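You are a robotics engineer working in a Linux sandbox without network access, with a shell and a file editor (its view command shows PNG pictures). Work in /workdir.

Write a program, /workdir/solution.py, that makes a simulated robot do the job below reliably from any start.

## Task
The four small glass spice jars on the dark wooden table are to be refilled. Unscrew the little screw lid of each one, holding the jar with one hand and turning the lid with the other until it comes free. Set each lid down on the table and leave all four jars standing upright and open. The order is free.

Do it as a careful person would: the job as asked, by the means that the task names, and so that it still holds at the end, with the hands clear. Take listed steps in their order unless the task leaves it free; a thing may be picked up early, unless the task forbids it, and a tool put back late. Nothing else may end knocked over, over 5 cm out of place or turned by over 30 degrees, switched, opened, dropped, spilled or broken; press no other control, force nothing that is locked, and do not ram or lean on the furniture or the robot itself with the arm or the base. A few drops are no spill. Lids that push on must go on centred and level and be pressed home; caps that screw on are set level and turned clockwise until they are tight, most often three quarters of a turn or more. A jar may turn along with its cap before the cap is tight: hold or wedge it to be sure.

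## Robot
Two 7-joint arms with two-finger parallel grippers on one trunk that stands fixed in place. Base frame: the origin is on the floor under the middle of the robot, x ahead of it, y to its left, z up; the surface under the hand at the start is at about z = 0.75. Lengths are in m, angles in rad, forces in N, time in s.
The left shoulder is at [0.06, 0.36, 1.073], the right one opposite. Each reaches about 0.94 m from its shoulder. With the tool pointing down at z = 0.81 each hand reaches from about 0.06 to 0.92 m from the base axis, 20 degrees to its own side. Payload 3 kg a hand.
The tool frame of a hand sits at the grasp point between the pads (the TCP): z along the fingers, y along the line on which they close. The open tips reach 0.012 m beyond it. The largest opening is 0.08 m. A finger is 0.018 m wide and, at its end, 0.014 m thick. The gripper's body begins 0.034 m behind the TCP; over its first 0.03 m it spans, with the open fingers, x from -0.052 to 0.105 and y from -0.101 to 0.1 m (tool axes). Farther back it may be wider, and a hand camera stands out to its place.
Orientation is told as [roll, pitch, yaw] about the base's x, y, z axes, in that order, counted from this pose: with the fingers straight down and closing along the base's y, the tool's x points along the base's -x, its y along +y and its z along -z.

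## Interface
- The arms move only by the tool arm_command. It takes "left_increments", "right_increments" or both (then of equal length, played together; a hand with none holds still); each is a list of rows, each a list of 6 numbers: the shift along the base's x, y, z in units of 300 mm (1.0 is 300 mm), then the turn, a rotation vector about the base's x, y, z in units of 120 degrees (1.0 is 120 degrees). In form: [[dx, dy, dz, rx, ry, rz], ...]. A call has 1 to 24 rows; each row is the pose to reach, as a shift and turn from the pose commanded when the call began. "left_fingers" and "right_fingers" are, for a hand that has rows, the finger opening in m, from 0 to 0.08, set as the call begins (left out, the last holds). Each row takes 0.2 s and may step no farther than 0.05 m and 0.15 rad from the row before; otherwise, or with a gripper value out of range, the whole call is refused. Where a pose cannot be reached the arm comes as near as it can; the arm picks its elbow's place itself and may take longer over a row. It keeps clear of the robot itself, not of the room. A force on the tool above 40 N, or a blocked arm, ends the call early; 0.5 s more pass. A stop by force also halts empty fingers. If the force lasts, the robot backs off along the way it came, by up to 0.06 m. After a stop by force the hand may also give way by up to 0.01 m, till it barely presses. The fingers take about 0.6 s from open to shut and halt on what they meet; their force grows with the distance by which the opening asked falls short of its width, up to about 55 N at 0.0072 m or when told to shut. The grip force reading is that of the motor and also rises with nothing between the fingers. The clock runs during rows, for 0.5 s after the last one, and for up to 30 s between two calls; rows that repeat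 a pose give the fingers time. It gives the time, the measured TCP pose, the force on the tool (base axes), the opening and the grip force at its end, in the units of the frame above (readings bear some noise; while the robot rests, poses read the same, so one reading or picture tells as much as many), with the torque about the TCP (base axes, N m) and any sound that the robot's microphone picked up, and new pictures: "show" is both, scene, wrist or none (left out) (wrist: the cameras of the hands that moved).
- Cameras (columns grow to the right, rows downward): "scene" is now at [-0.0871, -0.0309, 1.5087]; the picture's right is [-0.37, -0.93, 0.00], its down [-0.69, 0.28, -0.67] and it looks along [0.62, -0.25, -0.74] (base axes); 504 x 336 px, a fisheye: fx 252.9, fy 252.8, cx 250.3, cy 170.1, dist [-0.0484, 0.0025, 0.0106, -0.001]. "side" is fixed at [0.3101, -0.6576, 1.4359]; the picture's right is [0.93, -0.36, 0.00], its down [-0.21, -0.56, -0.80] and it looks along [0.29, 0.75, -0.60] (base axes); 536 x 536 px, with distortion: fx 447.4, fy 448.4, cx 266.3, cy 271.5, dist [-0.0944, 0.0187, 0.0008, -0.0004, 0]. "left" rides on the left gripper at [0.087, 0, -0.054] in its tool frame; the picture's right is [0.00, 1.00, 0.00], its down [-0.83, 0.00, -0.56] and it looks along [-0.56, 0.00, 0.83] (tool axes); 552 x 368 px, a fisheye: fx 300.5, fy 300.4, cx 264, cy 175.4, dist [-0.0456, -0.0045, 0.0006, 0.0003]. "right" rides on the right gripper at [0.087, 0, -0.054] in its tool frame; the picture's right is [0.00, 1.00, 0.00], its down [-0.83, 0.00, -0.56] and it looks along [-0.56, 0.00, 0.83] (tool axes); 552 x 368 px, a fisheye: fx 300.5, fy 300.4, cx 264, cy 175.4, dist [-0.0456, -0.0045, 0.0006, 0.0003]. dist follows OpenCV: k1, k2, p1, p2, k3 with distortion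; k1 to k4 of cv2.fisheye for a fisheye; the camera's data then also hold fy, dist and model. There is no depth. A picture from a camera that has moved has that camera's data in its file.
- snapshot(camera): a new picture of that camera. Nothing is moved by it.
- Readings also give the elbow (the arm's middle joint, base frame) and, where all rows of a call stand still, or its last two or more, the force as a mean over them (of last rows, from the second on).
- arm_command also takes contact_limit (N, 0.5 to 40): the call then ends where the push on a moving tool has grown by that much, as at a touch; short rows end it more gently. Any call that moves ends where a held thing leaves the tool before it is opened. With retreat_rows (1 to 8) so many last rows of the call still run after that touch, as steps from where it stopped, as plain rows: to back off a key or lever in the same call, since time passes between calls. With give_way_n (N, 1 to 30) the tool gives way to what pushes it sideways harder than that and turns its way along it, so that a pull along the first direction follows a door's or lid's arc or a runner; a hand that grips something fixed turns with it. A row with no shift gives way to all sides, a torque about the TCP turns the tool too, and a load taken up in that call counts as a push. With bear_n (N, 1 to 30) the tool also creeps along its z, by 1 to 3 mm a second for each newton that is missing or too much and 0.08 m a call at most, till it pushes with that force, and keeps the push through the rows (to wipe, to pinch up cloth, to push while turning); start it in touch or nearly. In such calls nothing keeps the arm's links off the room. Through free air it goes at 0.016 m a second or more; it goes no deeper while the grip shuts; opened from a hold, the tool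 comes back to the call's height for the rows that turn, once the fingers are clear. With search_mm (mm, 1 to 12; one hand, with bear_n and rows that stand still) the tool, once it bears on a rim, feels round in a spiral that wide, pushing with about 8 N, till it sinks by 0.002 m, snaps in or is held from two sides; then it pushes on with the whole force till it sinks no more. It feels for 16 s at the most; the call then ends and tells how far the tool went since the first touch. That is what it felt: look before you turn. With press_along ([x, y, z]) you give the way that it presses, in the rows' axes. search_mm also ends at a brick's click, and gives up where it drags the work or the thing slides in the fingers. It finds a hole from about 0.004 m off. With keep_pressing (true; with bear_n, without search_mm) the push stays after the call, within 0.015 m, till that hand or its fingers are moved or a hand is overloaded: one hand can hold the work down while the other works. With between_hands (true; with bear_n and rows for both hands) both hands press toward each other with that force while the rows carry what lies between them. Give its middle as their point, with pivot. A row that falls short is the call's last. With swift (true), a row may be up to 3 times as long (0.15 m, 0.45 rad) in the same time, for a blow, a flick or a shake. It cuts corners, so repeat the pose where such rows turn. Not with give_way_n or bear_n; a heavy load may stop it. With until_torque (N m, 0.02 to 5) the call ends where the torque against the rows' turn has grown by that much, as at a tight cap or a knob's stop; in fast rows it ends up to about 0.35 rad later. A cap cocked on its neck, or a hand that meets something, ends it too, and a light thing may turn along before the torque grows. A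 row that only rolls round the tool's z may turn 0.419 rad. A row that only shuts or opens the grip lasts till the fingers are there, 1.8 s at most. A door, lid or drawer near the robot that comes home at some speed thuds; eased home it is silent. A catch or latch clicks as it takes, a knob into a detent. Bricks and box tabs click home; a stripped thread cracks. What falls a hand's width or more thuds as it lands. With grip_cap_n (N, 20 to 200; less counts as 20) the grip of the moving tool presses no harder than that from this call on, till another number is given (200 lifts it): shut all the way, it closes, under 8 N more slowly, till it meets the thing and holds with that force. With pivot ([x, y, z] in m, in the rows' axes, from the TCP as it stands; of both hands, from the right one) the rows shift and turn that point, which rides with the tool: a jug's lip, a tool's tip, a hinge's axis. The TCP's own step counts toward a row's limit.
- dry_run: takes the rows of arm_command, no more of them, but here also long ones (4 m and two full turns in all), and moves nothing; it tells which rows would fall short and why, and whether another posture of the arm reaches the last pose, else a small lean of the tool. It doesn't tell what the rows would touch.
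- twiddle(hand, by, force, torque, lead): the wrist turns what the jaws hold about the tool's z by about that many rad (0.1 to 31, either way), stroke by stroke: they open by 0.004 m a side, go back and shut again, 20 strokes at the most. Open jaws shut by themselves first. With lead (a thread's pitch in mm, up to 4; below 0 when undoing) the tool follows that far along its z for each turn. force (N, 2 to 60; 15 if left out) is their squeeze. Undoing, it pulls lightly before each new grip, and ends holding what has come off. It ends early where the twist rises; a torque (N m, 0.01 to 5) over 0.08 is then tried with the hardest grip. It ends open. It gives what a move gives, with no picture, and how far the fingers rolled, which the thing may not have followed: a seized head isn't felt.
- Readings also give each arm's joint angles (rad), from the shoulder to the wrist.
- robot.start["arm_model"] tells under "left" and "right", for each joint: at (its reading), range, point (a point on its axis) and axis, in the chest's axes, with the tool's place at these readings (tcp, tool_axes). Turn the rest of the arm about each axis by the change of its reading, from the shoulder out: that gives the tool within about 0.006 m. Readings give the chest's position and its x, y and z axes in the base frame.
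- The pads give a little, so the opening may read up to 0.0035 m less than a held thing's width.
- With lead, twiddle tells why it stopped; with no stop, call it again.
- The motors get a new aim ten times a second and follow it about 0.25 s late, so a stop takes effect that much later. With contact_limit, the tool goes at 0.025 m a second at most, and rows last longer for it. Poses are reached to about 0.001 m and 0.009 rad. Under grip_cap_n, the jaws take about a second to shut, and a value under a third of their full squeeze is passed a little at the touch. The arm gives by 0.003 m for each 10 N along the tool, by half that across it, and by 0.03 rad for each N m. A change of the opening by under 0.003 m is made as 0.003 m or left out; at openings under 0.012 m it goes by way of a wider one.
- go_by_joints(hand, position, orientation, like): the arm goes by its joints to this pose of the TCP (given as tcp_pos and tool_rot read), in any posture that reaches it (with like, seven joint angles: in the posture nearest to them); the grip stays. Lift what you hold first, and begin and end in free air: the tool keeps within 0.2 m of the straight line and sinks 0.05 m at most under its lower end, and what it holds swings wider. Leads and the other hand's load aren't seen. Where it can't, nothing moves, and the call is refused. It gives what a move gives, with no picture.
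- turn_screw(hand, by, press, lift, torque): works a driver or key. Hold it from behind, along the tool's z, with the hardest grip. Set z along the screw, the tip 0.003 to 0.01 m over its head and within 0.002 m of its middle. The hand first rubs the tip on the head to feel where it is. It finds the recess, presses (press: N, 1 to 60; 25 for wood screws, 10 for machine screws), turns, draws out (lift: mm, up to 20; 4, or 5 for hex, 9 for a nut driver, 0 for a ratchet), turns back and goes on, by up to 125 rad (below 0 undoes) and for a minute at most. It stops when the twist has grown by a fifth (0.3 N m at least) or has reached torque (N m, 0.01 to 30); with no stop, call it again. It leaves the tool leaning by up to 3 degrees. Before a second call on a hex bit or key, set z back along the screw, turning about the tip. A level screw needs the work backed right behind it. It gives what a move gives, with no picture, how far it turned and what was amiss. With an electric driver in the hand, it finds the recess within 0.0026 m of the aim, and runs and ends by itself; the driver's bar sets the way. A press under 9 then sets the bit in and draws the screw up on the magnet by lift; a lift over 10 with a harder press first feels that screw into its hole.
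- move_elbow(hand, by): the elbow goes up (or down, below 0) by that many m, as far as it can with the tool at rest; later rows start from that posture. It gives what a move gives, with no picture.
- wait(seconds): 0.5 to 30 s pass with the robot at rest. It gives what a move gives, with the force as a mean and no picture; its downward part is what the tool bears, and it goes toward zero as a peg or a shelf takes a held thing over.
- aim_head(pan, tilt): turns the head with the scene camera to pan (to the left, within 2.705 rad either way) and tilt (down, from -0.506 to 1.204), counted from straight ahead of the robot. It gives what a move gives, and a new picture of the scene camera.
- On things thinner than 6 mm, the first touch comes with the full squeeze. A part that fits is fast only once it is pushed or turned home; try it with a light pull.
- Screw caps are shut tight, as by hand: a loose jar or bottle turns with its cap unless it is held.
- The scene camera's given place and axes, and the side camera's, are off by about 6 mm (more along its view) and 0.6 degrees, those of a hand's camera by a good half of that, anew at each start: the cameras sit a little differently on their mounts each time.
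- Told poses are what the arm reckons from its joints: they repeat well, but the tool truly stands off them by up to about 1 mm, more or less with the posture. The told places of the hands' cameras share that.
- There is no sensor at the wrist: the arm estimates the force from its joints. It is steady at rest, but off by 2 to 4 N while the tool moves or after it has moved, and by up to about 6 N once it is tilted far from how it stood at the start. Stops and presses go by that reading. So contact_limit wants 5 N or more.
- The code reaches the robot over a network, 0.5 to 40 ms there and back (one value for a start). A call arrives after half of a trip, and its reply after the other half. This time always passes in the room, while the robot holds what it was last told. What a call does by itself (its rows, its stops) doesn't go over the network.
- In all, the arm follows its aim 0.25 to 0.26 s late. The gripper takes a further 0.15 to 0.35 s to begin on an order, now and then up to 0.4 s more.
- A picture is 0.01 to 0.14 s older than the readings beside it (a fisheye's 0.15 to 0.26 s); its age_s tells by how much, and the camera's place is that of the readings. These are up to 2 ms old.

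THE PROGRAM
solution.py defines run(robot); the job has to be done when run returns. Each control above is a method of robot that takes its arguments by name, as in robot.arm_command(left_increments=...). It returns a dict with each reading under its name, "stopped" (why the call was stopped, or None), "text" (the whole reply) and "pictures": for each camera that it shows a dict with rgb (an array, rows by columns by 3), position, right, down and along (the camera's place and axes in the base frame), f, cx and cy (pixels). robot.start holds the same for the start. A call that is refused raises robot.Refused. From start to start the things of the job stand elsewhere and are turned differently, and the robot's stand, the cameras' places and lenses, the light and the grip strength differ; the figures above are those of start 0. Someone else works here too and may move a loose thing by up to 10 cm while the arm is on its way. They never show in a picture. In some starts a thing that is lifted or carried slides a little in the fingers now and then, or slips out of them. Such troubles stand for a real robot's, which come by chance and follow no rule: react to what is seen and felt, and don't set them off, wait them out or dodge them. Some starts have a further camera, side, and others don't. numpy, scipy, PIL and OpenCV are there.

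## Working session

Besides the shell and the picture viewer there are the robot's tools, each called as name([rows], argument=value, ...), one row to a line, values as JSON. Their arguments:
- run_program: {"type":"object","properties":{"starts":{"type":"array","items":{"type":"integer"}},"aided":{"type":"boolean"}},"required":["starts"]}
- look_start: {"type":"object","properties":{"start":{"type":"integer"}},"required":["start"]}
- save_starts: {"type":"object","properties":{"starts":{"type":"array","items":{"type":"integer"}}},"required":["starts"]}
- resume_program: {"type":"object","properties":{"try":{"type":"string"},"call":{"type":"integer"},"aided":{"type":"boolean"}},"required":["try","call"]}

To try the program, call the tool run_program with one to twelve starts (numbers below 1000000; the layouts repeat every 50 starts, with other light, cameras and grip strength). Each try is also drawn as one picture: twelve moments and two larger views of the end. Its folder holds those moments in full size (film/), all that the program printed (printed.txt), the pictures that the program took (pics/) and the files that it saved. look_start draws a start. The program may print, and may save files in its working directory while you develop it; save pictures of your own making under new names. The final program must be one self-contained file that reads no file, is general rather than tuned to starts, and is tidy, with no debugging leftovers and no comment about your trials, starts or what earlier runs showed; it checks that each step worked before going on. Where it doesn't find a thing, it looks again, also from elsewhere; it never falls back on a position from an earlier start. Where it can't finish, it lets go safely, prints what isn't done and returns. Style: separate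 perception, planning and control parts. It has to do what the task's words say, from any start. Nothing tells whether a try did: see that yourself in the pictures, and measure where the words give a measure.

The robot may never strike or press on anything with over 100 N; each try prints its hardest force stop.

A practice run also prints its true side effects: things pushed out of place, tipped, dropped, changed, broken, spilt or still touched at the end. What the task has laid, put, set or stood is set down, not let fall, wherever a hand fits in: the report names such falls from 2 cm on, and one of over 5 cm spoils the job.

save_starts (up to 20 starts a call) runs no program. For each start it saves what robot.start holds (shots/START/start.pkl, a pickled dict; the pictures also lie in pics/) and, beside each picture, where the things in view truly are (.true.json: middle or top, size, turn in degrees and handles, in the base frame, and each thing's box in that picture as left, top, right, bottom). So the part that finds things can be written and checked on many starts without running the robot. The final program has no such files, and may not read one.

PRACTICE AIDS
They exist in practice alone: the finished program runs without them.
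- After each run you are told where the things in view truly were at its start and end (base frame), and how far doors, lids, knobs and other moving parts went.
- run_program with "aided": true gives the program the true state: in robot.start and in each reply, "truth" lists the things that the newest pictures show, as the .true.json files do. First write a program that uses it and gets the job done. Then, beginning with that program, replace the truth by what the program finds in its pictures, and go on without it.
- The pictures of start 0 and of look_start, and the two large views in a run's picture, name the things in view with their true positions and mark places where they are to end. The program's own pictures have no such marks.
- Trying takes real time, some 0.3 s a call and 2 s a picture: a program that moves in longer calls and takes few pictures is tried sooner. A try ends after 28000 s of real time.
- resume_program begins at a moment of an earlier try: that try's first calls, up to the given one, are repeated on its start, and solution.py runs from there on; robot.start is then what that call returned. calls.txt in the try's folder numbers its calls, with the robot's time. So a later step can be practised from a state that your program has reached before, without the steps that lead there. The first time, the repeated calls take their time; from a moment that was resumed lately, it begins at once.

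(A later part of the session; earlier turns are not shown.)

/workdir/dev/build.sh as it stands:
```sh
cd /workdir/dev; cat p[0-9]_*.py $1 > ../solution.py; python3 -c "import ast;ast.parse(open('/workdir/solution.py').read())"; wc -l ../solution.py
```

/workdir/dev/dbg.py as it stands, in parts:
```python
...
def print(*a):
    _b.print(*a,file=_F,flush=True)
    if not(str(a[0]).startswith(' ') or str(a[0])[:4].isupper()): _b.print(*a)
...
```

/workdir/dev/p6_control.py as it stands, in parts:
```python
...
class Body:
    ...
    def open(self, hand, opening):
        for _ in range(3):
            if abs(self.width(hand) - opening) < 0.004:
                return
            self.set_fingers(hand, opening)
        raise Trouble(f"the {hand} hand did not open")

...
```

run_program(starts=[40,41,42,43,44,45,46,47,48,49])

```text
start 40: the program ran to its end; ended at 650 s after 387 calls; force stops 0; side effects: none; picture: runs/018_start40/film.png
truly, at the start (base frame, m): spice jar middle [0.439, 0.335, 0.8], turned 122.0 degrees; spice jar middle [0.638, 0.216, 0.8], turned -83.0 degrees; spice jar middle [0.649, 0.067, 0.8], turned 59.0 degrees; spice jar middle [0.555, 0.171, 0.8], turned -177.0 degrees; lid middle [0.649, 0.067, 0.844], turned 59.0 degrees; lid middle [0.439, 0.335, 0.844], turned 122.0 degrees; lid middle [0.555, 0.171, 0.844], turned -177.0 degrees; lid middle [0.638, 0.216, 0.844], turned -83.0 degrees; pumpkin middle [0.525, 0.537, 0.837], turned -86.0 degrees; walnut middle [0.908, -0.023, 0.771], turned -176.0 degrees; walnut middle [0.904, 0.06, 0.772], turned -94.0 degrees; walnut middle [0.943, 0.009, 0.771], turned 32.0 degrees; walnut middle [0.946, 0.059, 0.771], turned -167.0 degrees; walnut middle [0.965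, -0.035, 0.771], turned -167.0 degrees; walnut crate middle [0.967, 0.044, 0.785], turned -86.0 degrees
truly, at the end (base frame, m): spice jar middle [0.439, 0.336, 0.8], turned 121.0 degrees; spice jar middle [0.639, 0.216, 0.8], turned -83.0 degrees; spice jar middle [0.649, 0.067, 0.8], turned 59.0 degrees; spice jar middle [0.555, 0.171, 0.8], turned -176.0 degrees
All four jars stand open, and their lids lie on the table.

start 41: the program ran to its end; ended at 464 s after 286 calls; force stops 0; side effects: none; picture: runs/018_start41/film.png
truly, at the start (base frame, m): spice jar middle [0.429, 0.278, 0.8], turned 7.0 degrees; spice jar middle [0.519, 0.015, 0.8], turned 21.0 degrees; spice jar middle [0.611, 0.202, 0.8], turned 106.0 degrees; spice jar middle [0.492, -0.097, 0.8], turned -162.0 degrees; lid middle [0.492, -0.097, 0.844], turned -162.0 degrees; lid middle [0.519, 0.015, 0.844], turned 21.0 degrees; lid middle [0.611, 0.202, 0.844], turned 106.0 degrees; pumpkin middle [0.528, 0.464, 0.837], turned -92.0 degrees; lid middle [0.429, 0.278, 0.844], turned 7.0 degrees; quince middle [0.865, 0.303, 0.797], turned -159.0 degrees; quince middle [0.869, 0.397, 0.797], turned -57.0 degrees; quince middle [0.873, 0.494, 0.797], turned 115.0 degrees; quince middle [0.862, 0.207, 0.795], turned -175.0 degrees; quince crate middle [0.914, 0.348, 0.8], turned -92.0 degrees
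truly, at the end (base frame, m): spice jar middle [0.431, 0.281, 0.8], turned 7.0 degrees; spice jar middle [0.518, 0.013, 0.8], turned 19.0 degrees; spice jar middle [0.612, 0.201, 0.8], turned 106.0 degrees; spice jar middle [0.492, -0.098, 0.8], turned -160.0 degrees
All four jars stand open, and their lids lie on the table.

start 42: the program ran to its end; ended at 569 s after 354 calls; force stops 0; side effects: none; picture: runs/018_start42/film.png
truly, at the start (base frame, m): spice jar middle [0.567, 0.319, 0.8], turned -152.0 degrees; spice jar middle [0.557, -0.163, 0.8], turned 90.0 degrees; spice jar middle [0.487, -0.005, 0.8], turned -46.0 degrees; spice jar middle [0.714, -0.222, 0.8], turned 102.0 degrees; lid middle [0.567, 0.319, 0.844], turned -152.0 degrees; lid middle [0.557, -0.163, 0.844], turned 90.0 degrees; lid middle [0.714, -0.222, 0.844], turned 102.0 degrees; pumpkin middle [0.556, 0.469, 0.837], turned -94.0 degrees; lid middle [0.487, -0.005, 0.844], turned -46.0 degrees; quince middle [0.887, 0.298, 0.797], turned -161.0 degrees; quince middle [0.882, 0.202, 0.795], turned -177.0 degrees; quince middle [0.895, 0.392, 0.797], turned -59.0 degrees; walnut middle [0.869, -0.184, 0.771], turned 25.0 degrees; walnut middle [0.86, -0.137, 0.771], turned 176.0 degrees; quince crate middle [0.938, 0.342, 0.8], turned -94.0 degrees; quince middle [0.902, 0.489, 0.797], turned 113.0 degrees
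truly, at the end (base frame, m): spice jar middle [0.559, 0.291, 0.8], turned -144.0 degrees; spice jar middle [0.555, -0.163, 0.8], turned 91.0 degrees; spice jar middle [0.486, -0.005, 0.8], turned -46.0 degrees; spice jar middle [0.699, -0.196, 0.8], turned 102.0 degrees
Looking again, because there is no place for the lid.
All four jars stand open, and their lids lie on the table.

start 43: the program ran to its end; ended at 524 s after 321 calls; force stops 0; side effects: none; picture: runs/018_start43/film.png
truly, at the start (base frame, m): spice jar middle [0.589, -0.214, 0.8], turned -149.0 degrees; spice jar middle [0.498, -0.16, 0.8], turned 10.0 degrees; spice jar middle [0.586, 0.087, 0.8], turned 86.0 degrees; spice jar middle [0.836, -0.289, 0.8], turned -173.0 degrees; lid middle [0.589, -0.214, 0.844], turned -149.0 degrees; lid middle [0.586, 0.087, 0.844], turned 86.0 degrees; lid middle [0.498, -0.16, 0.844], turned 10.0 degrees; lid middle [0.836, -0.289, 0.844], turned -173.0 degrees; quince middle [0.877, 0.173, 0.795], turned -175.0 degrees; pumpkin middle [0.543, 0.43, 0.837], turned -92.0 degrees; quince middle [0.88, 0.269, 0.797], turned -159.0 degrees; quince middle [0.884, 0.363, 0.797], turned -57.0 degrees; quince middle [0.97, 0.168, 0.797], turned -24.0 degrees; walnut middle [0.893, -0.043, 0.771], turned -81.0 degrees; walnut middle [0.87, -0.084, 0.772], turned -100.0 degrees
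truly, at the end (base frame, m): spice jar middle [0.589, -0.215, 0.8], turned -149.0 degrees; spice jar middle [0.498, -0.16, 0.8], turned 9.0 degrees; spice jar middle [0.587, 0.087, 0.8], turned 86.0 degrees; spice jar middle [0.833, -0.296, 0.8], turned -170.0 degrees; pumpkin middle [0.543, 0.43, 0.837], turned -92.0 degrees
Looking again, because the lid slid out of the left hand.
All four jars stand open, and their lids lie on the table.

start 44: the program ran to its end; ended at 410 s after 251 calls; force stops 0; side effects: none; picture: runs/018_start44/film.png
truly, at the start (base frame, m): spice jar middle [0.623, -0.229, 0.8], turned -34.0 degrees; spice jar middle [0.438, -0.145, 0.8], turned 5.0 degrees; spice jar middle [0.528, -0.261, 0.8], turned 176.0 degrees; spice jar middle [0.573, -0.139, 0.8], turned -86.0 degrees; lid middle [0.573, -0.139, 0.844], turned -86.0 degrees; lid middle [0.528, -0.261, 0.844], turned 176.0 degrees; lid middle [0.623, -0.229, 0.844], turned -34.0 degrees; quince middle [0.853, 0.136, 0.795], turned -176.0 degrees; lid middle [0.438, -0.145, 0.844], turned 5.0 degrees; walnut middle [0.865, -0.081, 0.771], turned -81.0 degrees; walnut middle [0.912, -0.039, 0.772], turned 65.0 degrees; walnut middle [0.884, -0.126, 0.771], turned -174.0 degrees; quince middle [0.856, 0.232, 0.797], turned -160.0 degrees; walnut middle [0.837, -0.204, 0.771], turned 177.0 degrees; quince middle [0.945, 0.13, 0.797], turned -24.0 degrees; walnut middle [0.876, -0.176, 0.771], turned 26.0 degrees
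truly, at the end (base frame, m): spice jar middle [0.623, -0.231, 0.8], turned -25.0 degrees; spice jar middle [0.437, -0.145, 0.8], turned 5.0 degrees; spice jar middle [0.528, -0.262, 0.8], turned 176.0 degrees; spice jar middle [0.573, -0.14, 0.8], turned -86.0 degrees; pumpkin middle [0.521, 0.397, 0.837], turned -93.0 degrees
All four jars stand open, and their lids lie on the table.

start 45: the program ran to its end; ended at 597 s after 367 calls; force stops 0; side effects: none; picture: runs/018_start45/film.png
truly, at the start (base frame, m): spice jar middle [0.41, 0.162, 0.8], turned -117.0 degrees; spice jar middle [0.672, -0.194, 0.8], turned 68.0 degrees; spice jar middle [0.69, -0.121, 0.8], turned 84.0 degrees; spice jar middle [0.8, 0.016, 0.8], turned -130.0 degrees; lid middle [0.672, -0.194, 0.844], turned 68.0 degrees; lid middle [0.69, -0.121, 0.844], turned 84.0 degrees; lid middle [0.41, 0.162, 0.844], turned -117.0 degrees; pumpkin middle [0.54, 0.445, 0.837], turned -89.0 degrees; lid middle [0.8, 0.016, 0.844], turned -130.0 degrees; quince middle [0.885, 0.303, 0.797], turned -156.0 degrees; quince middle [0.888, 0.207, 0.795], turned -172.0 degrees; quince middle [0.885, 0.397, 0.797], turned -54.0 degrees
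truly, at the end (base frame, m): spice jar middle [0.411, 0.16, 0.8], turned -117.0 degrees; spice jar middle [0.673, -0.197, 0.8], turned 75.0 degrees; spice jar middle [0.698, -0.107, 0.8], turned 84.0 degrees; spice jar middle [0.8, 0.016, 0.8], turned -130.0 degrees
Looking again, because the lid slid out of the left hand.
Not done: the lid at x = 0.71, y = -0.08 lies where it fell.

start 46: the program ran to its end; ended at 469 s after 287 calls; force stops 0; side effects: none; picture: runs/018_start46/film.png
truly, at the start (base frame, m): spice jar middle [0.394, -0.063, 0.8], turned -97.0 degrees; spice jar middle [0.572, -0.174, 0.8], turned 84.0 degrees; spice jar middle [0.511, 0.141, 0.8], turned 132.0 degrees; spice jar middle [0.749, -0.028, 0.8], turned -158.0 degrees; lid middle [0.511, 0.141, 0.844], turned 132.0 degrees; lid middle [0.572, -0.174, 0.844], turned 84.0 degrees; lid middle [0.394, -0.063, 0.844], turned -97.0 degrees; lid middle [0.749, -0.028, 0.844], turned -158.0 degrees; pumpkin middle [0.458, 0.522, 0.837], turned -87.0 degrees; quince middle [0.816, 0.3, 0.795], turned -169.0 degrees
truly, at the end (base frame, m): spice jar middle [0.395, -0.063, 0.8], turned -95.0 degrees; spice jar middle [0.572, -0.175, 0.8], turned 84.0 degrees; spice jar middle [0.51, 0.141, 0.8], turned 132.0 degrees; spice jar middle [0.751, -0.029, 0.8], turned -161.0 degrees
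All four jars stand open, and their lids lie on the table.

start 47: the program ran to its end; ended at 413 s after 251 calls; force stops 0; side effects: none; picture: runs/018_start47/film.png
truly, at the start (base frame, m): spice jar middle [0.477, -0.153, 0.8], turned -172.0 degrees; spice jar middle [0.457, -0.289, 0.8], turned 105.0 degrees; spice jar middle [0.5, 0.039, 0.8], turned 179.0 degrees; spice jar middle [0.657, -0.133, 0.8], turned -160.0 degrees; lid middle [0.5, 0.039, 0.844], turned 179.0 degrees; lid middle [0.457, -0.289, 0.844], turned 105.0 degrees; lid middle [0.477, -0.153, 0.844], turned -172.0 degrees; lid middle [0.657, -0.133, 0.844], turned -160.0 degrees
truly, at the end (base frame, m): spice jar middle [0.477, -0.153, 0.8], turned -166.0 degrees; spice jar middle [0.456, -0.29, 0.8], turned 105.0 degrees; spice jar middle [0.499, 0.04, 0.8], turned 180.0 degrees; spice jar middle [0.657, -0.133, 0.8], turned -160.0 degrees
All four jars stand open, and their lids lie on the table.

start 48: the program ran to its end; ended at 402 s after 249 calls; force stops 0; side effects: none; picture: runs/018_start48/film.png
truly, at the start (base frame, m): spice jar middle [0.466, -0.012, 0.8], turned 25.0 degrees; spice jar middle [0.414, -0.199, 0.8], turned -78.0 degrees; spice jar middle [0.643, -0.189, 0.8], turned -131.0 degrees; spice jar middle [0.66, 0.115, 0.8], turned -172.0 degrees; lid middle [0.66, 0.115, 0.844], turned -172.0 degrees; lid middle [0.466, -0.012, 0.844], turned 25.0 degrees; lid middle [0.414, -0.199, 0.844], turned -78.0 degrees; pumpkin middle [0.504, 0.404, 0.837], turned -92.0 degrees; lid middle [0.643, -0.189, 0.844], turned -131.0 degrees; quince middle [0.839, 0.148, 0.795], turned -175.0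 degrees; quince middle [0.841, 0.245, 0.797], turned -159.0 degrees; quince middle [0.845, 0.339, 0.797], turned -57.0 degrees; quince crate middle [0.89, 0.29, 0.8], turned -92.0 degrees
truly, at the end (base frame, m): spice jar middle [0.467, -0.01, 0.8], turned 29.0 degrees; spice jar middle [0.414, -0.199, 0.8], turned -78.0 degrees; spice jar middle [0.64, -0.188, 0.8], turned -129.0 degrees; spice jar middle [0.66, 0.116, 0.8], turned -173.0 degrees; pumpkin middle [0.504, 0.404, 0.837], turned -92.0 degrees
All four jars stand open, and their lids lie on the table.

start 49: the program ran to its end; ended at 407 s after 252 calls; force stops 0; side effects: none; picture: runs/018_start49/film.png
truly, at the start (base frame, m): spice jar middle [0.42, -0.15, 0.8], turned 95.0 degrees; spice jar middle [0.408, -0.25, 0.8], turned 117.0 degrees; spice jar middle [0.485, -0.028, 0.8], turned -119.0 degrees; spice jar middle [0.664, 0.004, 0.8], turned -95.0 degrees; lid middle [0.408, -0.25, 0.844], turned 117.0 degrees; lid middle [0.664, 0.004, 0.844], turned -95.0 degrees; lid middle [0.42, -0.15, 0.844], turned 95.0 degrees; lid middle [0.485, -0.028, 0.844], turned -119.0 degrees; quince middle [0.824, 0.252, 0.795], turned -169.0 degrees; quince middle [0.816, 0.348, 0.797], turned -152.0 degrees; walnut middle [0.864, 0.039, 0.771], turned -74.0 degrees; walnut middle [0.847, -0.004, 0.772], turned -93.0 degrees; walnut middle [0.905, 0.086, 0.772], turned 73.0 degrees; quince middle [0.917, 0.258, 0.797], turned -17.0 degrees; walnut middle [0.889, -0.004, 0.771], turned -166.0 degrees; walnut middle [0.852, -0.087, 0.771], turned -176.0 degrees
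truly, at the end (base frame, m): spice jar middle [0.42, -0.15, 0.8], turned 95.0 degrees; spice jar middle [0.408, -0.251, 0.8], turned 124.0 degrees; spice jar middle [0.485, -0.024, 0.8], turned -124.0 degrees; spice jar middle [0.664, 0.004, 0.8], turned -95.0 degrees; pumpkin middle [0.463, 0.469, 0.837], turned -86.0 degrees
All four jars stand open, and their lids lie on the table.
```

View /workdir/runs/018_start45/film.png

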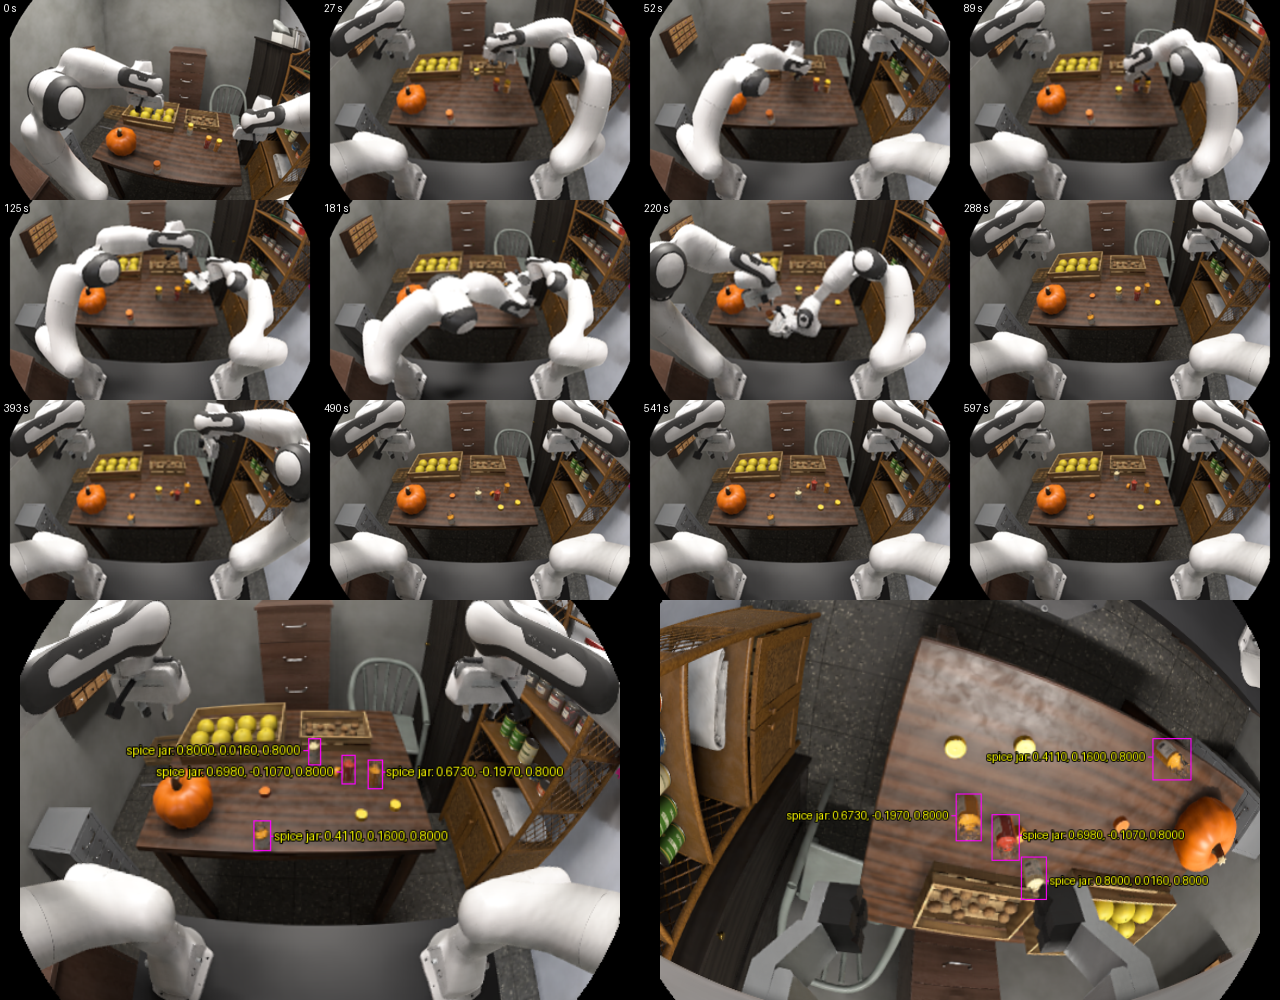

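```bash
cd /workdir/runs; ls 018_start45 018_start45/film; ls 018_start45/pics | wc -l; head -30 018_start45/calls.txt | cut -c1-250
```

```text
018_start45:
calls.txt
film
film.png
pics
printed.txt
solution.py

018_start45/film:
00_0s.png
01_27s.png
02_52s.png
03_89s.png
04_125s.png
05_181s.png
06_220s.png
07_288s.png
08_393s.png
09_490s.png
10_541s.png
11_597s.png
144
1 1.9 s arm_command
2 3.8 s arm_command
3 5.0 s aim_head
4 6.1 s wait
5 6.1 s snapshot
6 6.1 s snapshot
7 6.1 s snapshot
8 9.6 s arm_command
9 10.6 s wait
10 10.6 s snapshot
11 13.2 s arm_command
12 14.2 s wait
13 14.2 s snapshot
14 16.7 s arm_command
15 17.7 s wait
16 17.7 s snapshot
17 20.4 s go_by_joints
18 21.4 s wait
19 21.4 s snapshot
20 21.4 s snapshot
21 21.4 s snapshot
22 25.9 s arm_command
23 26.9 s wait
24 26.9 s snapshot
25 29.6 s arm_command
26 30.6 s wait
27 30.6 s snapshot
28 33.9 s arm_command
29 34.9 s wait
30 34.9 s snapshot
```

```bash
cd /workdir/dev; cp ../solution.py /workdir/dev/v1_clean.py; sh build.sh dbg.py
```

```text
1624 ../solution.py
```

run_program(starts=[42,43,45], aided=true)

```text
start 42: the program ran to its end; ended at 554 s after 340 calls; force stops 1, the hardest at 40 N; side effects: none; picture: runs/019_start42/film.png
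truly, at the start (base frame, m): spice jar middle [0.567, 0.319, 0.8], turned -152.0 degrees; spice jar middle [0.557, -0.163, 0.8], turned 90.0 degrees; spice jar middle [0.487, -0.005, 0.8], turned -46.0 degrees; spice jar middle [0.714, -0.222, 0.8], turned 102.0 degrees; lid middle [0.567, 0.319, 0.844], turned -152.0 degrees; lid middle [0.557, -0.163, 0.844], turned 90.0 degrees; lid middle [0.714, -0.222, 0.844], turned 102.0 degrees; pumpkin middle [0.556, 0.469, 0.837], turned -94.0 degrees; lid middle [0.487, -0.005, 0.844], turned -46.0 degrees; quince middle [0.887, 0.298, 0.797], turned -161.0 degrees; quince middle [0.882, 0.202, 0.795], turned -177.0 degrees; quince middle [0.895, 0.392, 0.797], turned -59.0 degrees; walnut middle [0.869, -0.184, 0.771], turned 25.0 degrees; walnut middle [0.86, -0.137, 0.771], turned 176.0 degrees; quince crate middle [0.938, 0.342, 0.8], turned -94.0 degrees; quince middle [0.902, 0.489, 0.797], turned 113.0 degrees
truly, at the end (base frame, m): spice jar middle [0.562, 0.294, 0.8], turned -145.0 degrees; spice jar middle [0.555, -0.163, 0.8], turned 92.0 degrees; spice jar middle [0.487, -0.005, 0.8], turned -46.0 degrees; spice jar middle [0.702, -0.194, 0.8], turned 100.0 degrees
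Looking again, because there is no place for the lid.
All four jars stand open, and their lids lie on the table.

start 43: the program ran to its end; ended at 525 s after 321 calls; force stops 0; side effects: none; picture: runs/019_start43/film.png
truly, at the start (base frame, m): spice jar middle [0.589, -0.214, 0.8], turned -149.0 degrees; spice jar middle [0.498, -0.16, 0.8], turned 10.0 degrees; spice jar middle [0.586, 0.087, 0.8], turned 86.0 degrees; spice jar middle [0.836, -0.289, 0.8], turned -173.0 degrees; lid middle [0.589, -0.214, 0.844], turned -149.0 degrees; lid middle [0.586, 0.087, 0.844], turned 86.0 degrees; lid middle [0.498, -0.16, 0.844], turned 10.0 degrees; lid middle [0.836, -0.289, 0.844], turned -173.0 degrees; quince middle [0.877, 0.173, 0.795], turned -175.0 degrees; pumpkin middle [0.543, 0.43, 0.837], turned -92.0 degrees; quince middle [0.88, 0.269, 0.797], turned -159.0 degrees; quince middle [0.884, 0.363, 0.797], turned -57.0 degrees; quince middle [0.97, 0.168, 0.797], turned -24.0 degrees; walnut middle [0.893, -0.043, 0.771], turned -81.0 degrees; walnut middle [0.87, -0.084, 0.772], turned -100.0 degrees
truly, at the end (base frame, m): spice jar middle [0.589, -0.214, 0.8], turned -149.0 degrees; spice jar middle [0.498, -0.16, 0.8], turned 10.0 degrees; spice jar middle [0.586, 0.087, 0.8], turned 86.0 degrees; spice jar middle [0.825, -0.295, 0.8], turned -175.0 degrees; pumpkin middle [0.543, 0.43, 0.837], turned -92.0 degrees
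All four jars stand open, and their lids lie on the table.

start 45: the program ran to its end; ended at 537 s after 327 calls; force stops 0; side effects: none; picture: runs/019_start45/film.png
truly, at the start (base frame, m): spice jar middle [0.41, 0.162, 0.8], turned -117.0 degrees; spice jar middle [0.672, -0.194, 0.8], turned 68.0 degrees; spice jar middle [0.69, -0.121, 0.8], turned 84.0 degrees; spice jar middle [0.8, 0.016, 0.8], turned -130.0 degrees; lid middle [0.672, -0.194, 0.844], turned 68.0 degrees; lid middle [0.69, -0.121, 0.844], turned 84.0 degrees; lid middle [0.41, 0.162, 0.844], turned -117.0 degrees; pumpkin middle [0.54, 0.445, 0.837], turned -89.0 degrees; lid middle [0.8, 0.016, 0.844], turned -130.0 degrees; quince middle [0.885, 0.303, 0.797], turned -156.0 degrees; quince middle [0.888, 0.207, 0.795], turned -172.0 degrees; quince middle [0.885, 0.397, 0.797], turned -54.0 degrees
truly, at the end (base frame, m): spice jar middle [0.41, 0.161, 0.8], turned -118.0 degrees; spice jar middle [0.675, -0.194, 0.8], turned 67.0 degrees; spice jar middle [0.693, -0.121, 0.8], turned 85.0 degrees; spice jar middle [0.802, 0.016, 0.8], turned -133.0 degrees
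All four jars stand open, and their lids lie on the table.
```

```bash
cd /workdir/runs; grep -n "no place\|40 N\|OPEN_JAR\|TRANSFER\|SURVEY" 019_start42/trace.txt | cut -c1-260; grep -B22 -A3 "no place" 019_start42/trace.txt | cut -c1-260
```

```text
5:SURVEY t=6 P[[0.55, 0.47, 0.11]] S[0.487, -0.006]3:1.91 S[0.556, -0.165]3:1.77 S[0.712, -0.225]3:1.76 S[0.57, 0.317]2:1.07
14:SURVEY t=23 P[[0.55, 0.47, 0.11]] S[0.486, -0.005]3:1.95 S[0.556, -0.164]3:1.84 S[0.714, -0.223]3:1.97 S[0.567, 0.318]2:1.04
23:SURVEY t=39 P[[0.55, 0.47, 0.11]] S[0.487, -0.004]3:1.97 S[0.557, -0.163]3:1.73 S[0.714, -0.222]3:1.91 S[0.567, 0.319]2:1.04
24:TRANSFER left shut jar lift 0.007 [0.567, 0.319] -> [0.6, 0.16] z-axis [0.1, 0.56, -0.82]
42:SURVEY t=74 P[[0.55, 0.47, 0.11]] S[0.487, -0.004]3:2.01 S[0.557, -0.163]3:1.77 S[0.714, -0.222]3:1.90 S[0.6, 0.159]3:1.24
43:TRANSFER right shut jar lift 0.007 [0.714, -0.222] -> [0.699, -0.196] z-axis [0.0, 0.0, -1.0]
58:SURVEY t=105 P[[0.55, 0.47, 0.11]] S[0.487, -0.004]3:2.00 S[0.557, -0.163]3:1.84 S[0.7, -0.195]3:1.72 S[0.6, 0.159]3:1.34
59:OPEN_JAR [0.7, -0.195] holder left -80.0
113:SURVEY t=196 P[[0.55, 0.47, 0.11]] S[0.487, -0.004]3:1.95 S[0.556, -0.163]3:1.79 O[0.703, -0.193]3:1.13 S[0.6, 0.159]3:1.35 L[0.656, -0.259]3:1.67
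114:OPEN_JAR [0.6, 0.159] holder right 110.0
159:    t=271.9 lay_lid_down arm l p=[0.6401, 0.2203, 0.7645] F=[1.9, 0.6, 1.8] Tz=0.01 w=0.0391 oF=[3.6, -1.6, 0.0] ow=0.0414 stopped in row 10 (left hand): the force on the tool passed its limit at 40 N (the readings are from after the stop); the commanded p
169:SURVEY t=289 P[[0.55, 0.47, 0.11]] S[0.487, -0.004]3:1.98 S[0.556, -0.163]3:1.69 O[0.703, -0.193]3:1.14 O[0.599, 0.159]3:1.26 L[0.657, -0.259]3:1.75 L[0.643, 0.222]2:0.68
170:OPEN_JAR [0.487, -0.004] holder left -70.0
225:SURVEY t=382 P[[0.55, 0.47, 0.11]] O[0.487, -0.003]3:1.13 S[0.557, -0.163]3:1.70 O[0.702, -0.193]3:1.07 O[0.599, 0.158]3:1.26 L[0.657, -0.259]3:1.81 L[0.643, 0.222]2:0.67 L[0.578, 0.002]3:1.36
226:OPEN_JAR [0.557, -0.163] holder right 60.0
277:Looking again, because there is no place for the lid.
279:SURVEY t=467 P[[0.55, 0.47, 0.11]] O[0.488, -0.004]3:1.16 S[0.556, -0.162]3:1.88 O[0.703, -0.194]3:1.17 O[0.598, 0.158]3:1.28 L[0.657, -0.259]3:1.85 L[0.641, 0.222]2:0.55 L[0.578, 0.003]3:1.18
280:OPEN_JAR [0.556, -0.162] holder right 50.0
305:SURVEY t=523 P[[0.55, 0.47, 0.11]] O[0.488, -0.005]3:1.12 O[0.556, -0.162]3:1.39 O[0.702, -0.194]3:1.13 O[0.598, 0.158]3:1.25 L[0.657, -0.259]3:1.84 L[0.642, 0.222]2:0.60 L[0.578, 0.002]3:1.33 L[0.6, -0.102]3:1.53
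306:TRANSFER left open jar lift 0.007 [0.598, 0.158] -> [0.56, 0.291] z-axis [0.17, 0.3, -0.94]
323:SURVEY t=554 P[[0.55, 0.47, 0.11]] O[0.487, -0.005]3:1.11 O[0.556, -0.162]3:1.36 O[0.702, -0.193]3:1.14 O[0.561, 0.293]3:1.36 L[0.657, -0.259]3:1.84 L[0.643, 0.222]3:1.02 L[0.578, 0.002]3:1.29 L[0.6, -0.102]3:1.59
    t=428.9 unscrew arm l p=[0.5565, -0.1624, 0.8515] F=[2.5, 0.5, 1.0] Tz=-0.05 w=0.0559 oF=[2.9, -3.4, -3.0] ow=0.0423  
    t=431.6 unscrew arm l p=[0.5565, -0.1617, 0.8504] F=[1.5, -0.2, 0.5] Tz=-0.18 w=0.0559 oF=[2.9, -2.9, -0.9] ow=0.0423  
    t=433.4 unscrew arm l p=[0.5561, -0.1622, 0.85] F=[1.1, -1.8, -0.6] Tz=0.03 w=0.0391 oF=[2.6, -2.2, -1.2] ow=0.0423  
    t=436.1 unscrew arm l p=[0.5566, -0.1625, 0.851] F=[3.2, -1.8, -0.4] Tz=-0.11 w=0.0391 oF=[0.3, -1.5, -0.9] ow=0.0423  
    t=437.2 lid_lifts arm l p=[0.5565, -0.1622, 0.8528] F=[3.6, -1.7, -6.3] Tz=-0.14 w=0.0391 oF=[-1.1, -3.1, 5.3] ow=0.0423  
    t=437.9 lid_lifts arm l p=[0.5564, -0.1624, 0.851] F=[2.6, -1.4, -0.6] Tz=-0.18 w=0.0391 oF=[1.4, -1.6, 0.1] ow=0.0423  
LID_LIFTS False
    t=438.9 unscrew arm l p=[0.5564, -0.1624, 0.8511] F=[1.5, -0.5, 0.9] Tz=-0.23 w=0.0559 oF=[1.7, -2.2, -0.8] ow=0.0423  
    t=441.6 unscrew arm l p=[0.5562, -0.1618, 0.8493] F=[-0.5, 0.8, 0.6] Tz=-0.08 w=0.0559 oF=[0.7, -1.5, -1.8] ow=0.0423  
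    t=443.2 unscrew arm l p=[0.5558, -0.1622, 0.8498] F=[2.1, 0.2, 0.6] Tz=-0.25 w=0.0391 oF=[0.9, -1.8, -1.8] ow=0.0423  
    t=445.9 unscrew arm l p=[0.5564, -0.1623, 0.8511] F=[2.6, -0.6, 0.6] Tz=-0.01 w=0.0391 oF=[2.4, -3.1, -1.2] ow=0.0423  
    t=447.0 lid_lifts arm l p=[0.5565, -0.1624, 0.8558] F=[2.8, 0.5, -0.4] Tz=-0.2 w=0.0391 oF=[2.9, -3.8, -0.9] ow=0.0423  
LID_LIFTS True
    t=449.4 lay_lid_down arm l p=[0.5564, -0.1626, 0.8505] F=[2.1, -0.2, 1.6] Tz=-0.21 w=0.0391 oF=[0.7, -2.3, -1.1] ow=0.0423 stopped in row 6 (left hand): the force on the tool changed by as much as was asked; the commanded pose now lies on the row's line, a
    t=450.9 open_jar arm l p=[0.5564, -0.1626, 0.8505] F=[2.2, 0.0, 1.3] Tz=-0.21 w=0.0451 oF=[1.0, -2.8, -0.7] ow=0.0423  
    t=451.9 open_jar arm l p=[0.5564, -0.1626, 0.8505] F=[2.3, 0.1, 1.3] Tz=-0.21 w=0.0559 oF=[1.0, -2.7, -0.7] ow=0.0423  
    t=454.1 open_jar arm l p=[0.5567, -0.1618, 0.9992] F=[1.5, 0.2, -0.7] Tz=-0.05 w=0.0559 oF=[1.3, -2.3, -1.1] ow=0.0423  
    t=456.8 rest go_ l p=[0.3996, 0.3299, 1.2298] F=[3.3, -0.6, 0.4] Tz=-0.21 w=0.0559 oF=[0.8, -3.7, -0.6] ow=0.0423  
    t=458.2 open_jar arm r p=[0.5554, -0.164, 0.8128] F=[1.5, -3.3, -0.6] Tz=0.29 w=0.0483 oF=[3.4, -0.9, 0.7] ow=0.0559  
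    t=459.4 open_jar arm r p=[0.5554, -0.164, 0.8127] F=[1.3, -3.4, -0.7] Tz=0.29 w=0.0704 oF=[3.4, -0.9, 0.5] ow=0.0559  
    t=461.9 open_jar arm r p=[0.5553, -0.1636, 0.9992] F=[0.7, -2.6, 0.7] Tz=0.15 w=0.0704 oF=[2.4, 0.2, 1.0] ow=0.0559  
    t=465.6 rest go_ r p=[0.3997, -0.3299, 1.2303] F=[1.4, 0.1, -0.3] Tz=-0.16 w=0.0704 oF=[1.7, 0.5, -0.4] ow=0.0559  
Looking again, because there is no place for the lid.
    truth [('s', [0.6, 0.158, 0.8], 0), ('s', [0.557, -0.164, 0.8], 0), ('s', [0.487, -0.005, 0.8], 0), ('s', [0.702, -0.194, 0.8], 0), ('l', [0.557, -0.164, 0.848], 0)]
SURVEY t=467 P[[0.55, 0.47, 0.11]] O[0.488, -0.004]3:1.16 S[0.556, -0.162]3:1.88 O[0.703, -0.194]3:1.17 O[0.598, 0.158]3:1.28 L[0.657, -0.259]3:1.85 L[0.641, 0.222]2:0.55 L[0.578, 0.003]3:1.18
OPEN_JAR [0.556, -0.162] holder right 50.0
```

```bash
cd /workdir/runs; for s in 43 45; do echo == $s; grep "lay_lid_down" 019_start$s/trace.txt | cut -c1-95,135-200; done; echo == 118; grep "lay_lid_down" 016_start118/trace.txt | cut -c1-100,135-200
```

```text
== 43
    t=175.1 lay_lid_down arm l p=[0.5898, -0.2139, 0.8864] F=[0.8, 0.4, -1.9] Tz=-0.06 w=0.0388
    t=178.0 lay_lid_down arm l p=[0.7597, -0.0595, 0.8854] F=[-1.2, -0.4, -0.1] Tz=0.29 w=0.038
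    t=182.7 lay_lid_down arm l p=[0.7597, -0.06, 0.7799] F=[1.3, 1.4, 1.1] Tz=0.06 w=0.0388 oF=
    t=185.4 lay_lid_down arm l p=[0.7601, -0.0597, 0.7645] F=[-0.6, 2.0, 1.7] Tz=0.05 w=0.0388 in row 11 (left hand): the force on the tool changed by as much as
    t=266.1 lay_lid_down arm l p=[0.5862, 0.0872, 0.8859] F=[0.9, 0.7, 1.3] Tz=-0.07 w=0.0389 o
    t=267.8 lay_lid_down arm l p=[0.58, 0.1597, 0.8864] F=[0.4, 2.5, -0.4] Tz=-0.18 w=0.0389 oF
    t=272.5 lay_lid_down arm l p=[0.5798, 0.16, 0.7799] F=[0.2, 1.2, 1.1] Tz=0.14 w=0.0389 oF=[
    t=275.2 lay_lid_down arm l p=[0.5804, 0.1598, 0.7645] F=[0.1, 0.2, 0.7] Tz=0.2 w=0.0389 oF=row 11 (left hand): the force on the tool changed by as much as wa
    t=357.6 lay_lid_down arm r p=[0.4811, 0.0387, 0.8862] F=[-0.4, -0.3, 0.0] Tz=-0.04 w=0.0391
    t=360.3 lay_lid_down arm r p=[0.6002, 0.0001, 0.8866] F=[0.1, 0.7, -0.7] Tz=0.09 w=0.0391 o
    t=365.0 lay_lid_down arm r p=[0.5998, 0.0003, 0.7799] F=[1.5, 0.0, 0.3] Tz=0.05 w=0.0391 oF
    t=367.7 lay_lid_down arm r p=[0.6, -0.0004, 0.7648] F=[0.9, 0.5, -0.3] Tz=0.08 w=0.0391 oF=w 11 (right hand): the force on the tool changed by as much as was
    t=451.8 lay_lid_down arm l p=[0.4982, -0.1594, 0.8858] F=[1.9, 1.6, -0.3] Tz=-0.08 w=0.0388
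    t=454.3 lay_lid_down arm l p=[0.6599, -0.06, 0.8866] F=[0.5, 1.3, -0.9] Tz=0.0 w=0.0388 oF=
    t=459.0 lay_lid_down arm l p=[0.6597, -0.0599, 0.7806] F=[0.2, 0.4, -0.8] Tz=0.18 w=0.0388 
    t=461.7 lay_lid_down arm l p=[0.6595, -0.0601, 0.7645] F=[-0.1, 0.8, 0.9] Tz=-0.12 w=0.0388in row 11 (left hand): the force on the tool changed by as much as
== 45
    t=170.6 lay_lid_down arm l p=[0.6722, -0.194, 0.8863] F=[0.8, -0.1, 0.9] Tz=-0.15 w=0.0391 
    t=172.5 lay_lid_down arm l p=[0.5609, -0.2594, 0.886] F=[1.1, 0.7, 0.3] Tz=0.08 w=0.0391 oF
    t=177.2 lay_lid_down arm l p=[0.5599, -0.26, 0.7798] F=[0.7, 0.3, 0.7] Tz=-0.01 w=0.0391 oF
    t=179.9 lay_lid_down arm l p=[0.5597, -0.2604, 0.7647] F=[0.1, -0.7, 0.2] Tz=-0.09 w=0.0391in row 11 (left hand): the force on the tool changed by as much as
    t=262.7 lay_lid_down arm l p=[0.4099, 0.1615, 0.8856] F=[0.1, 0.7, -0.8] Tz=0.09 w=0.0391 o
    t=265.4 lay_lid_down arm l p=[0.6208, 0.1797, 0.8857] F=[-0.6, -0.3, 0.5] Tz=0.04 w=0.0391 
    t=270.1 lay_lid_down arm l p=[0.6203, 0.1798, 0.7795] F=[0.9, -0.2, 0.0] Tz=0.08 w=0.0391 o
    t=272.7 lay_lid_down arm l p=[0.6203, 0.1806, 0.7646] F=[-0.6, 0.8, 1.1] Tz=0.0 w=0.0391 oFrow 11 (left hand): the force on the tool changed by as much as wa
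    t=357.8 lay_lid_down arm l p=[0.5997, -0.1217, 0.8855] F=[-0.4, -1.3, -1.0] Tz=0.15 w=0.039
    t=359.9 lay_lid_down arm l p=[0.7395, -0.0807, 0.8854] F=[-0.6, -1.3, 0.3] Tz=0.1 w=0.0391 
    t=364.6 lay_lid_down arm l p=[0.7402, -0.0799, 0.7805] F=[-0.1, -0.2, -0.1] Tz=0.06 w=0.039
    t=367.2 lay_lid_down arm l p=[0.7397, -0.0794, 0.7649] F=[-0.4, 0.1, 0.6] Tz=0.03 w=0.0391 n row 10 (left hand): the force on the tool changed by as much as 
    t=452.2 lay_lid_down arm r p=[0.5995, -0.0024, 0.8861] F=[0.4, -1.2, -0.1] Tz=-0.08 w=0.038
    t=455.2 lay_lid_down arm r p=[0.5202, -0.1401, 0.8859] F=[-0.9, 1.6, 0.4] Tz=0.31 w=0.0386 
    t=459.9 lay_lid_down arm r p=[0.5202, -0.1396, 0.7797] F=[-2.1, -0.1, 1.1] Tz=0.35 w=0.0386
    t=462.5 lay_lid_down arm r p=[0.5202, -0.14, 0.7645] F=[0.1, -0.4, 0.8] Tz=0.16 w=0.0386 oFrow 11 (right hand): the force on the tool changed by as much as w
== 118
    t=207.5 lay_lid_down arm l p=[0.6702, 0.0766, 0.8861] F=[2.4, 0.3, -0.1] Tz=0.15 w=0.0387 oF=[0.
    t=209.9 lay_lid_down arm l p=[0.6596, 0.2402, 0.8855] F=[1.2, -0.4, 0.0] Tz=0.1 w=0.0387 oF=[0.1
    t=211.3 lay_lid_down arm l p=[0.6595, 0.2399, 0.8587] F=[2.0, -0.5, 0.2] Tz=0.03 w=0.0 oF=[1.1,  4 (left hand): the held thing left the tool; the commanded pose i
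    t=321.4 lay_lid_down arm l p=[0.5216, -0.2369, 0.8866] F=[1.8, 0.2, -0.3] Tz=0.01 w=0.0387 oF=[0
    t=323.0 lay_lid_down arm l p=[0.5003, -0.16, 0.8861] F=[2.3, -1.3, -0.6] Tz=-0.01 w=0.0387 oF=[0
    t=327.7 lay_lid_down arm l p=[0.4996, -0.1603, 0.7796] F=[1.3, -0.9, 0.0] Tz=-0.07 w=0.0387 oF=[
    t=330.4 lay_lid_down arm l p=[0.4996, -0.1596, 0.7649] F=[1.8, 0.1, 1.1] Tz=0.01 w=0.0387 oF=[0. row 11 (left hand): the force on the tool changed by as much as w
    t=413.8 lay_lid_down arm l p=[0.4408, 0.201, 0.8862] F=[2.3, 0.0, -1.1] Tz=-0.01 w=0.0389 oF=[-0
    t=415.5 lay_lid_down arm l p=[0.52, 0.2205, 0.886] F=[1.8, -0.2, 1.1] Tz=0.07 w=0.0389 oF=[-0.6,
    t=420.3 lay_lid_down arm l p=[0.5199, 0.2199, 0.7798] F=[2.0, -0.4, 0.3] Tz=0.02 w=0.0387 oF=[-0
    t=422.9 lay_lid_down arm l p=[0.5197, 0.2203, 0.7646] F=[0.8, -0.3, 0.5] Tz=0.09 w=0.0387 oF=[-0n row 10 (left hand): the force on the tool changed by as much as 
    t=507.5 lay_lid_down arm l p=[0.5676, 0.1157, 0.8858] F=[0.9, 0.0, 0.4] Tz=0.06 w=0.0387 oF=[0.2
    t=510.4 lay_lid_down arm l p=[0.4197, 0.2799, 0.8862] F=[1.9, -1.5, -0.2] Tz=0.06 w=0.0387 oF=[0
    t=515.1 lay_lid_down arm l p=[0.4201, 0.28, 0.7801] F=[0.9, -0.4, 1.0] Tz=0.15 w=0.0387 oF=[-0.9
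    t=517.7 lay_lid_down arm l p=[0.4203, 0.2805, 0.7648] F=[1.6, -0.3, 0.3] Tz=0.08 w=0.0387 oF=[-0n row 10 (left hand): the force on the tool changed by as much as 
```

```bash
cd /workdir/runs/018_start45; ls pics | grep png | tr '\n' ' '; python3 - <<'EOF'
from PIL import Image, ImageDraw
import glob
fs=sorted(glob.glob('pics/*scene.png'))[-4:]
rs=[f for f in sorted(glob.glob('pics/*right.png'))]
print(fs)
W=Image.new('RGB',(1280,960))
for i,f in enumerate(fs):
    im=Image.open(f).crop((190,100,350,220)).resize((640,480),Image.BICUBIC)
    ImageDraw.Draw(im).text((4,4),f,fill='white')
    W.paste(im,((i%2)*640,(i//2)*480))
W.save('/workdir/dev/t.png')
EOF
```

```text
000_left.png 000_right.png 000_scene.png 000_side.png 003_scene.png 005_left.png 006_right.png 007_scene.png 010_left.png 014_left.png 017_left.png 021_left.png 022_right.png 023_scene.png 027_right.png 030_right.png 034_right.png 037_left.png 038_right.png 039_scene.png 045_left.png 063_left.png 064_right.png 065_scene.png 071_right.png 085_left.png 086_right.png 087_scene.png 093_right.png 097_right.png 101_right.png 149_left.png 150_right.png 151_scene.png 155_right.png 159_right.png 163_right.png 209_left.png 210_right.png 211_scene.png 215_right.png 218_right.png 223_right.png 264_left.png 265_right.png 266_scene.png 269_left.png 272_left.png 276_right.png 280_right.png 286_left.png 289_left.png 294_left.png 338_left.png 339_right.png 340_scene.png 343_left.png 346_left.png 350_right.png 353_right.png 359_right.png 370_left.png 371_right.png 372_scene.png 375_left.png 378_left.png 384_left.png 399_left.png 400_right.png 401_scene.png 404_left.png 407_left.png ['pics/266_scene.png', 'pics/340_scene.png', 'pics/372_scene.png', 'pics/401_scene.png']
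```

View /workdir/dev/t.png

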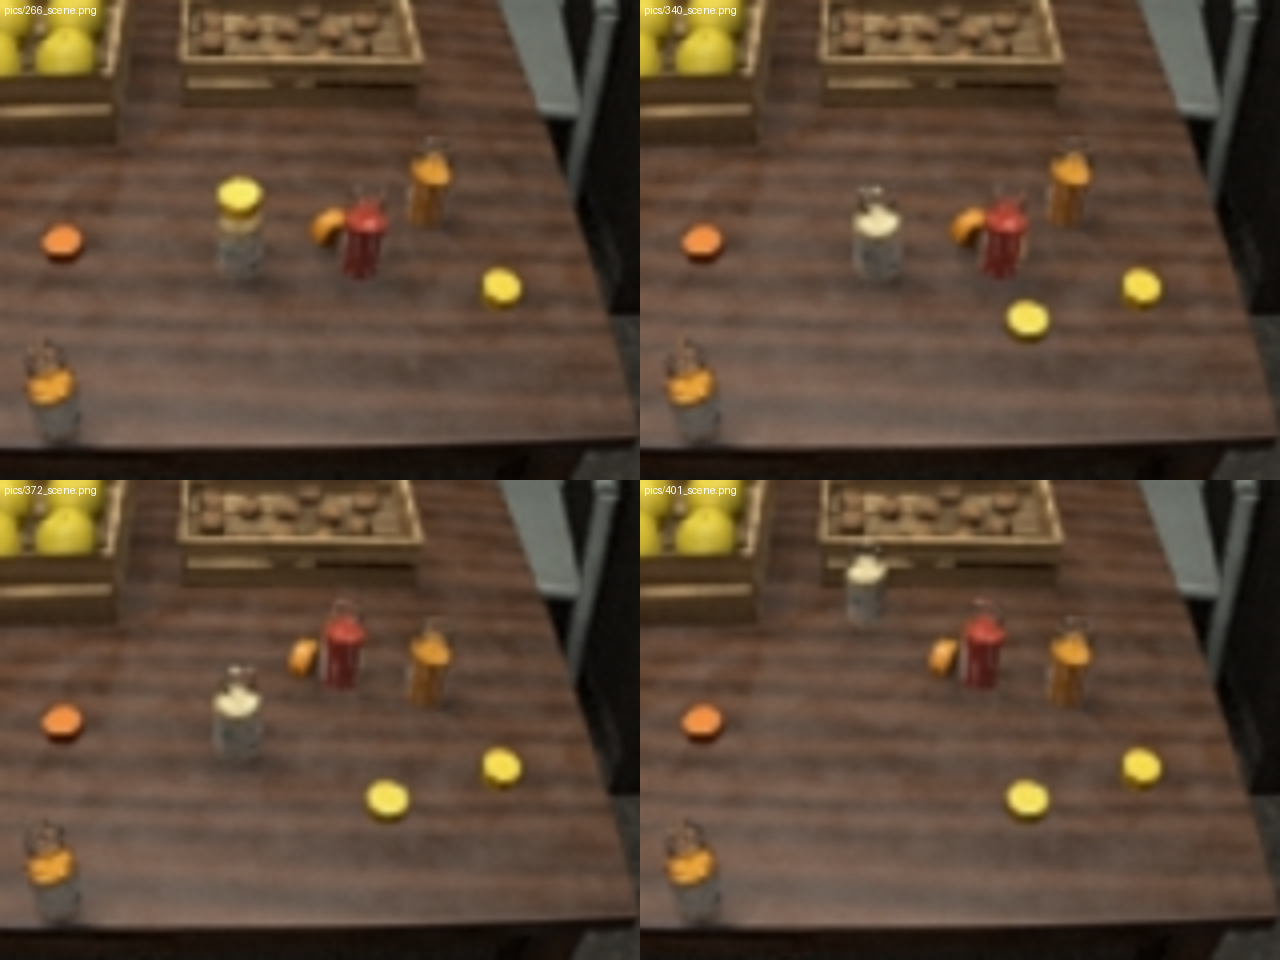

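```bash
cd /workdir/dev; cat > ends.py <<'EOF'
import sys,glob
from PIL import Image, ImageDraw
ds=sorted(glob.glob(f'/workdir/runs/{sys.argv[1]}_*'))
if len(sys.argv)>2: ds=[d for d in ds if d.split('start')[-1] in sys.argv[2:]]
w,h=600,340
W=Image.new('RGB',(3*w,h*((len(ds)+2)//3)))
for i,d in enumerate(ds):
    f=sorted(glob.glob(d+'/pics/*scene.png'),key=lambda f:int(f.split('/')[-1].split('_')[0]))[-1]
    im=Image.open(f).crop((110,96,360,238)).resize((w,h),Image.BICUBIC)
    ImageDraw.Draw(im).text((4,4),d.split('/')[-1],fill='white')
    W.paste(im,((i%3)*w,(i//3)*h))
W.save('/workdir/dev/t.png')
EOF
python3 ends.py 018 40 41 42 43 44 46 47 48 49
```

```text
(no output)
```

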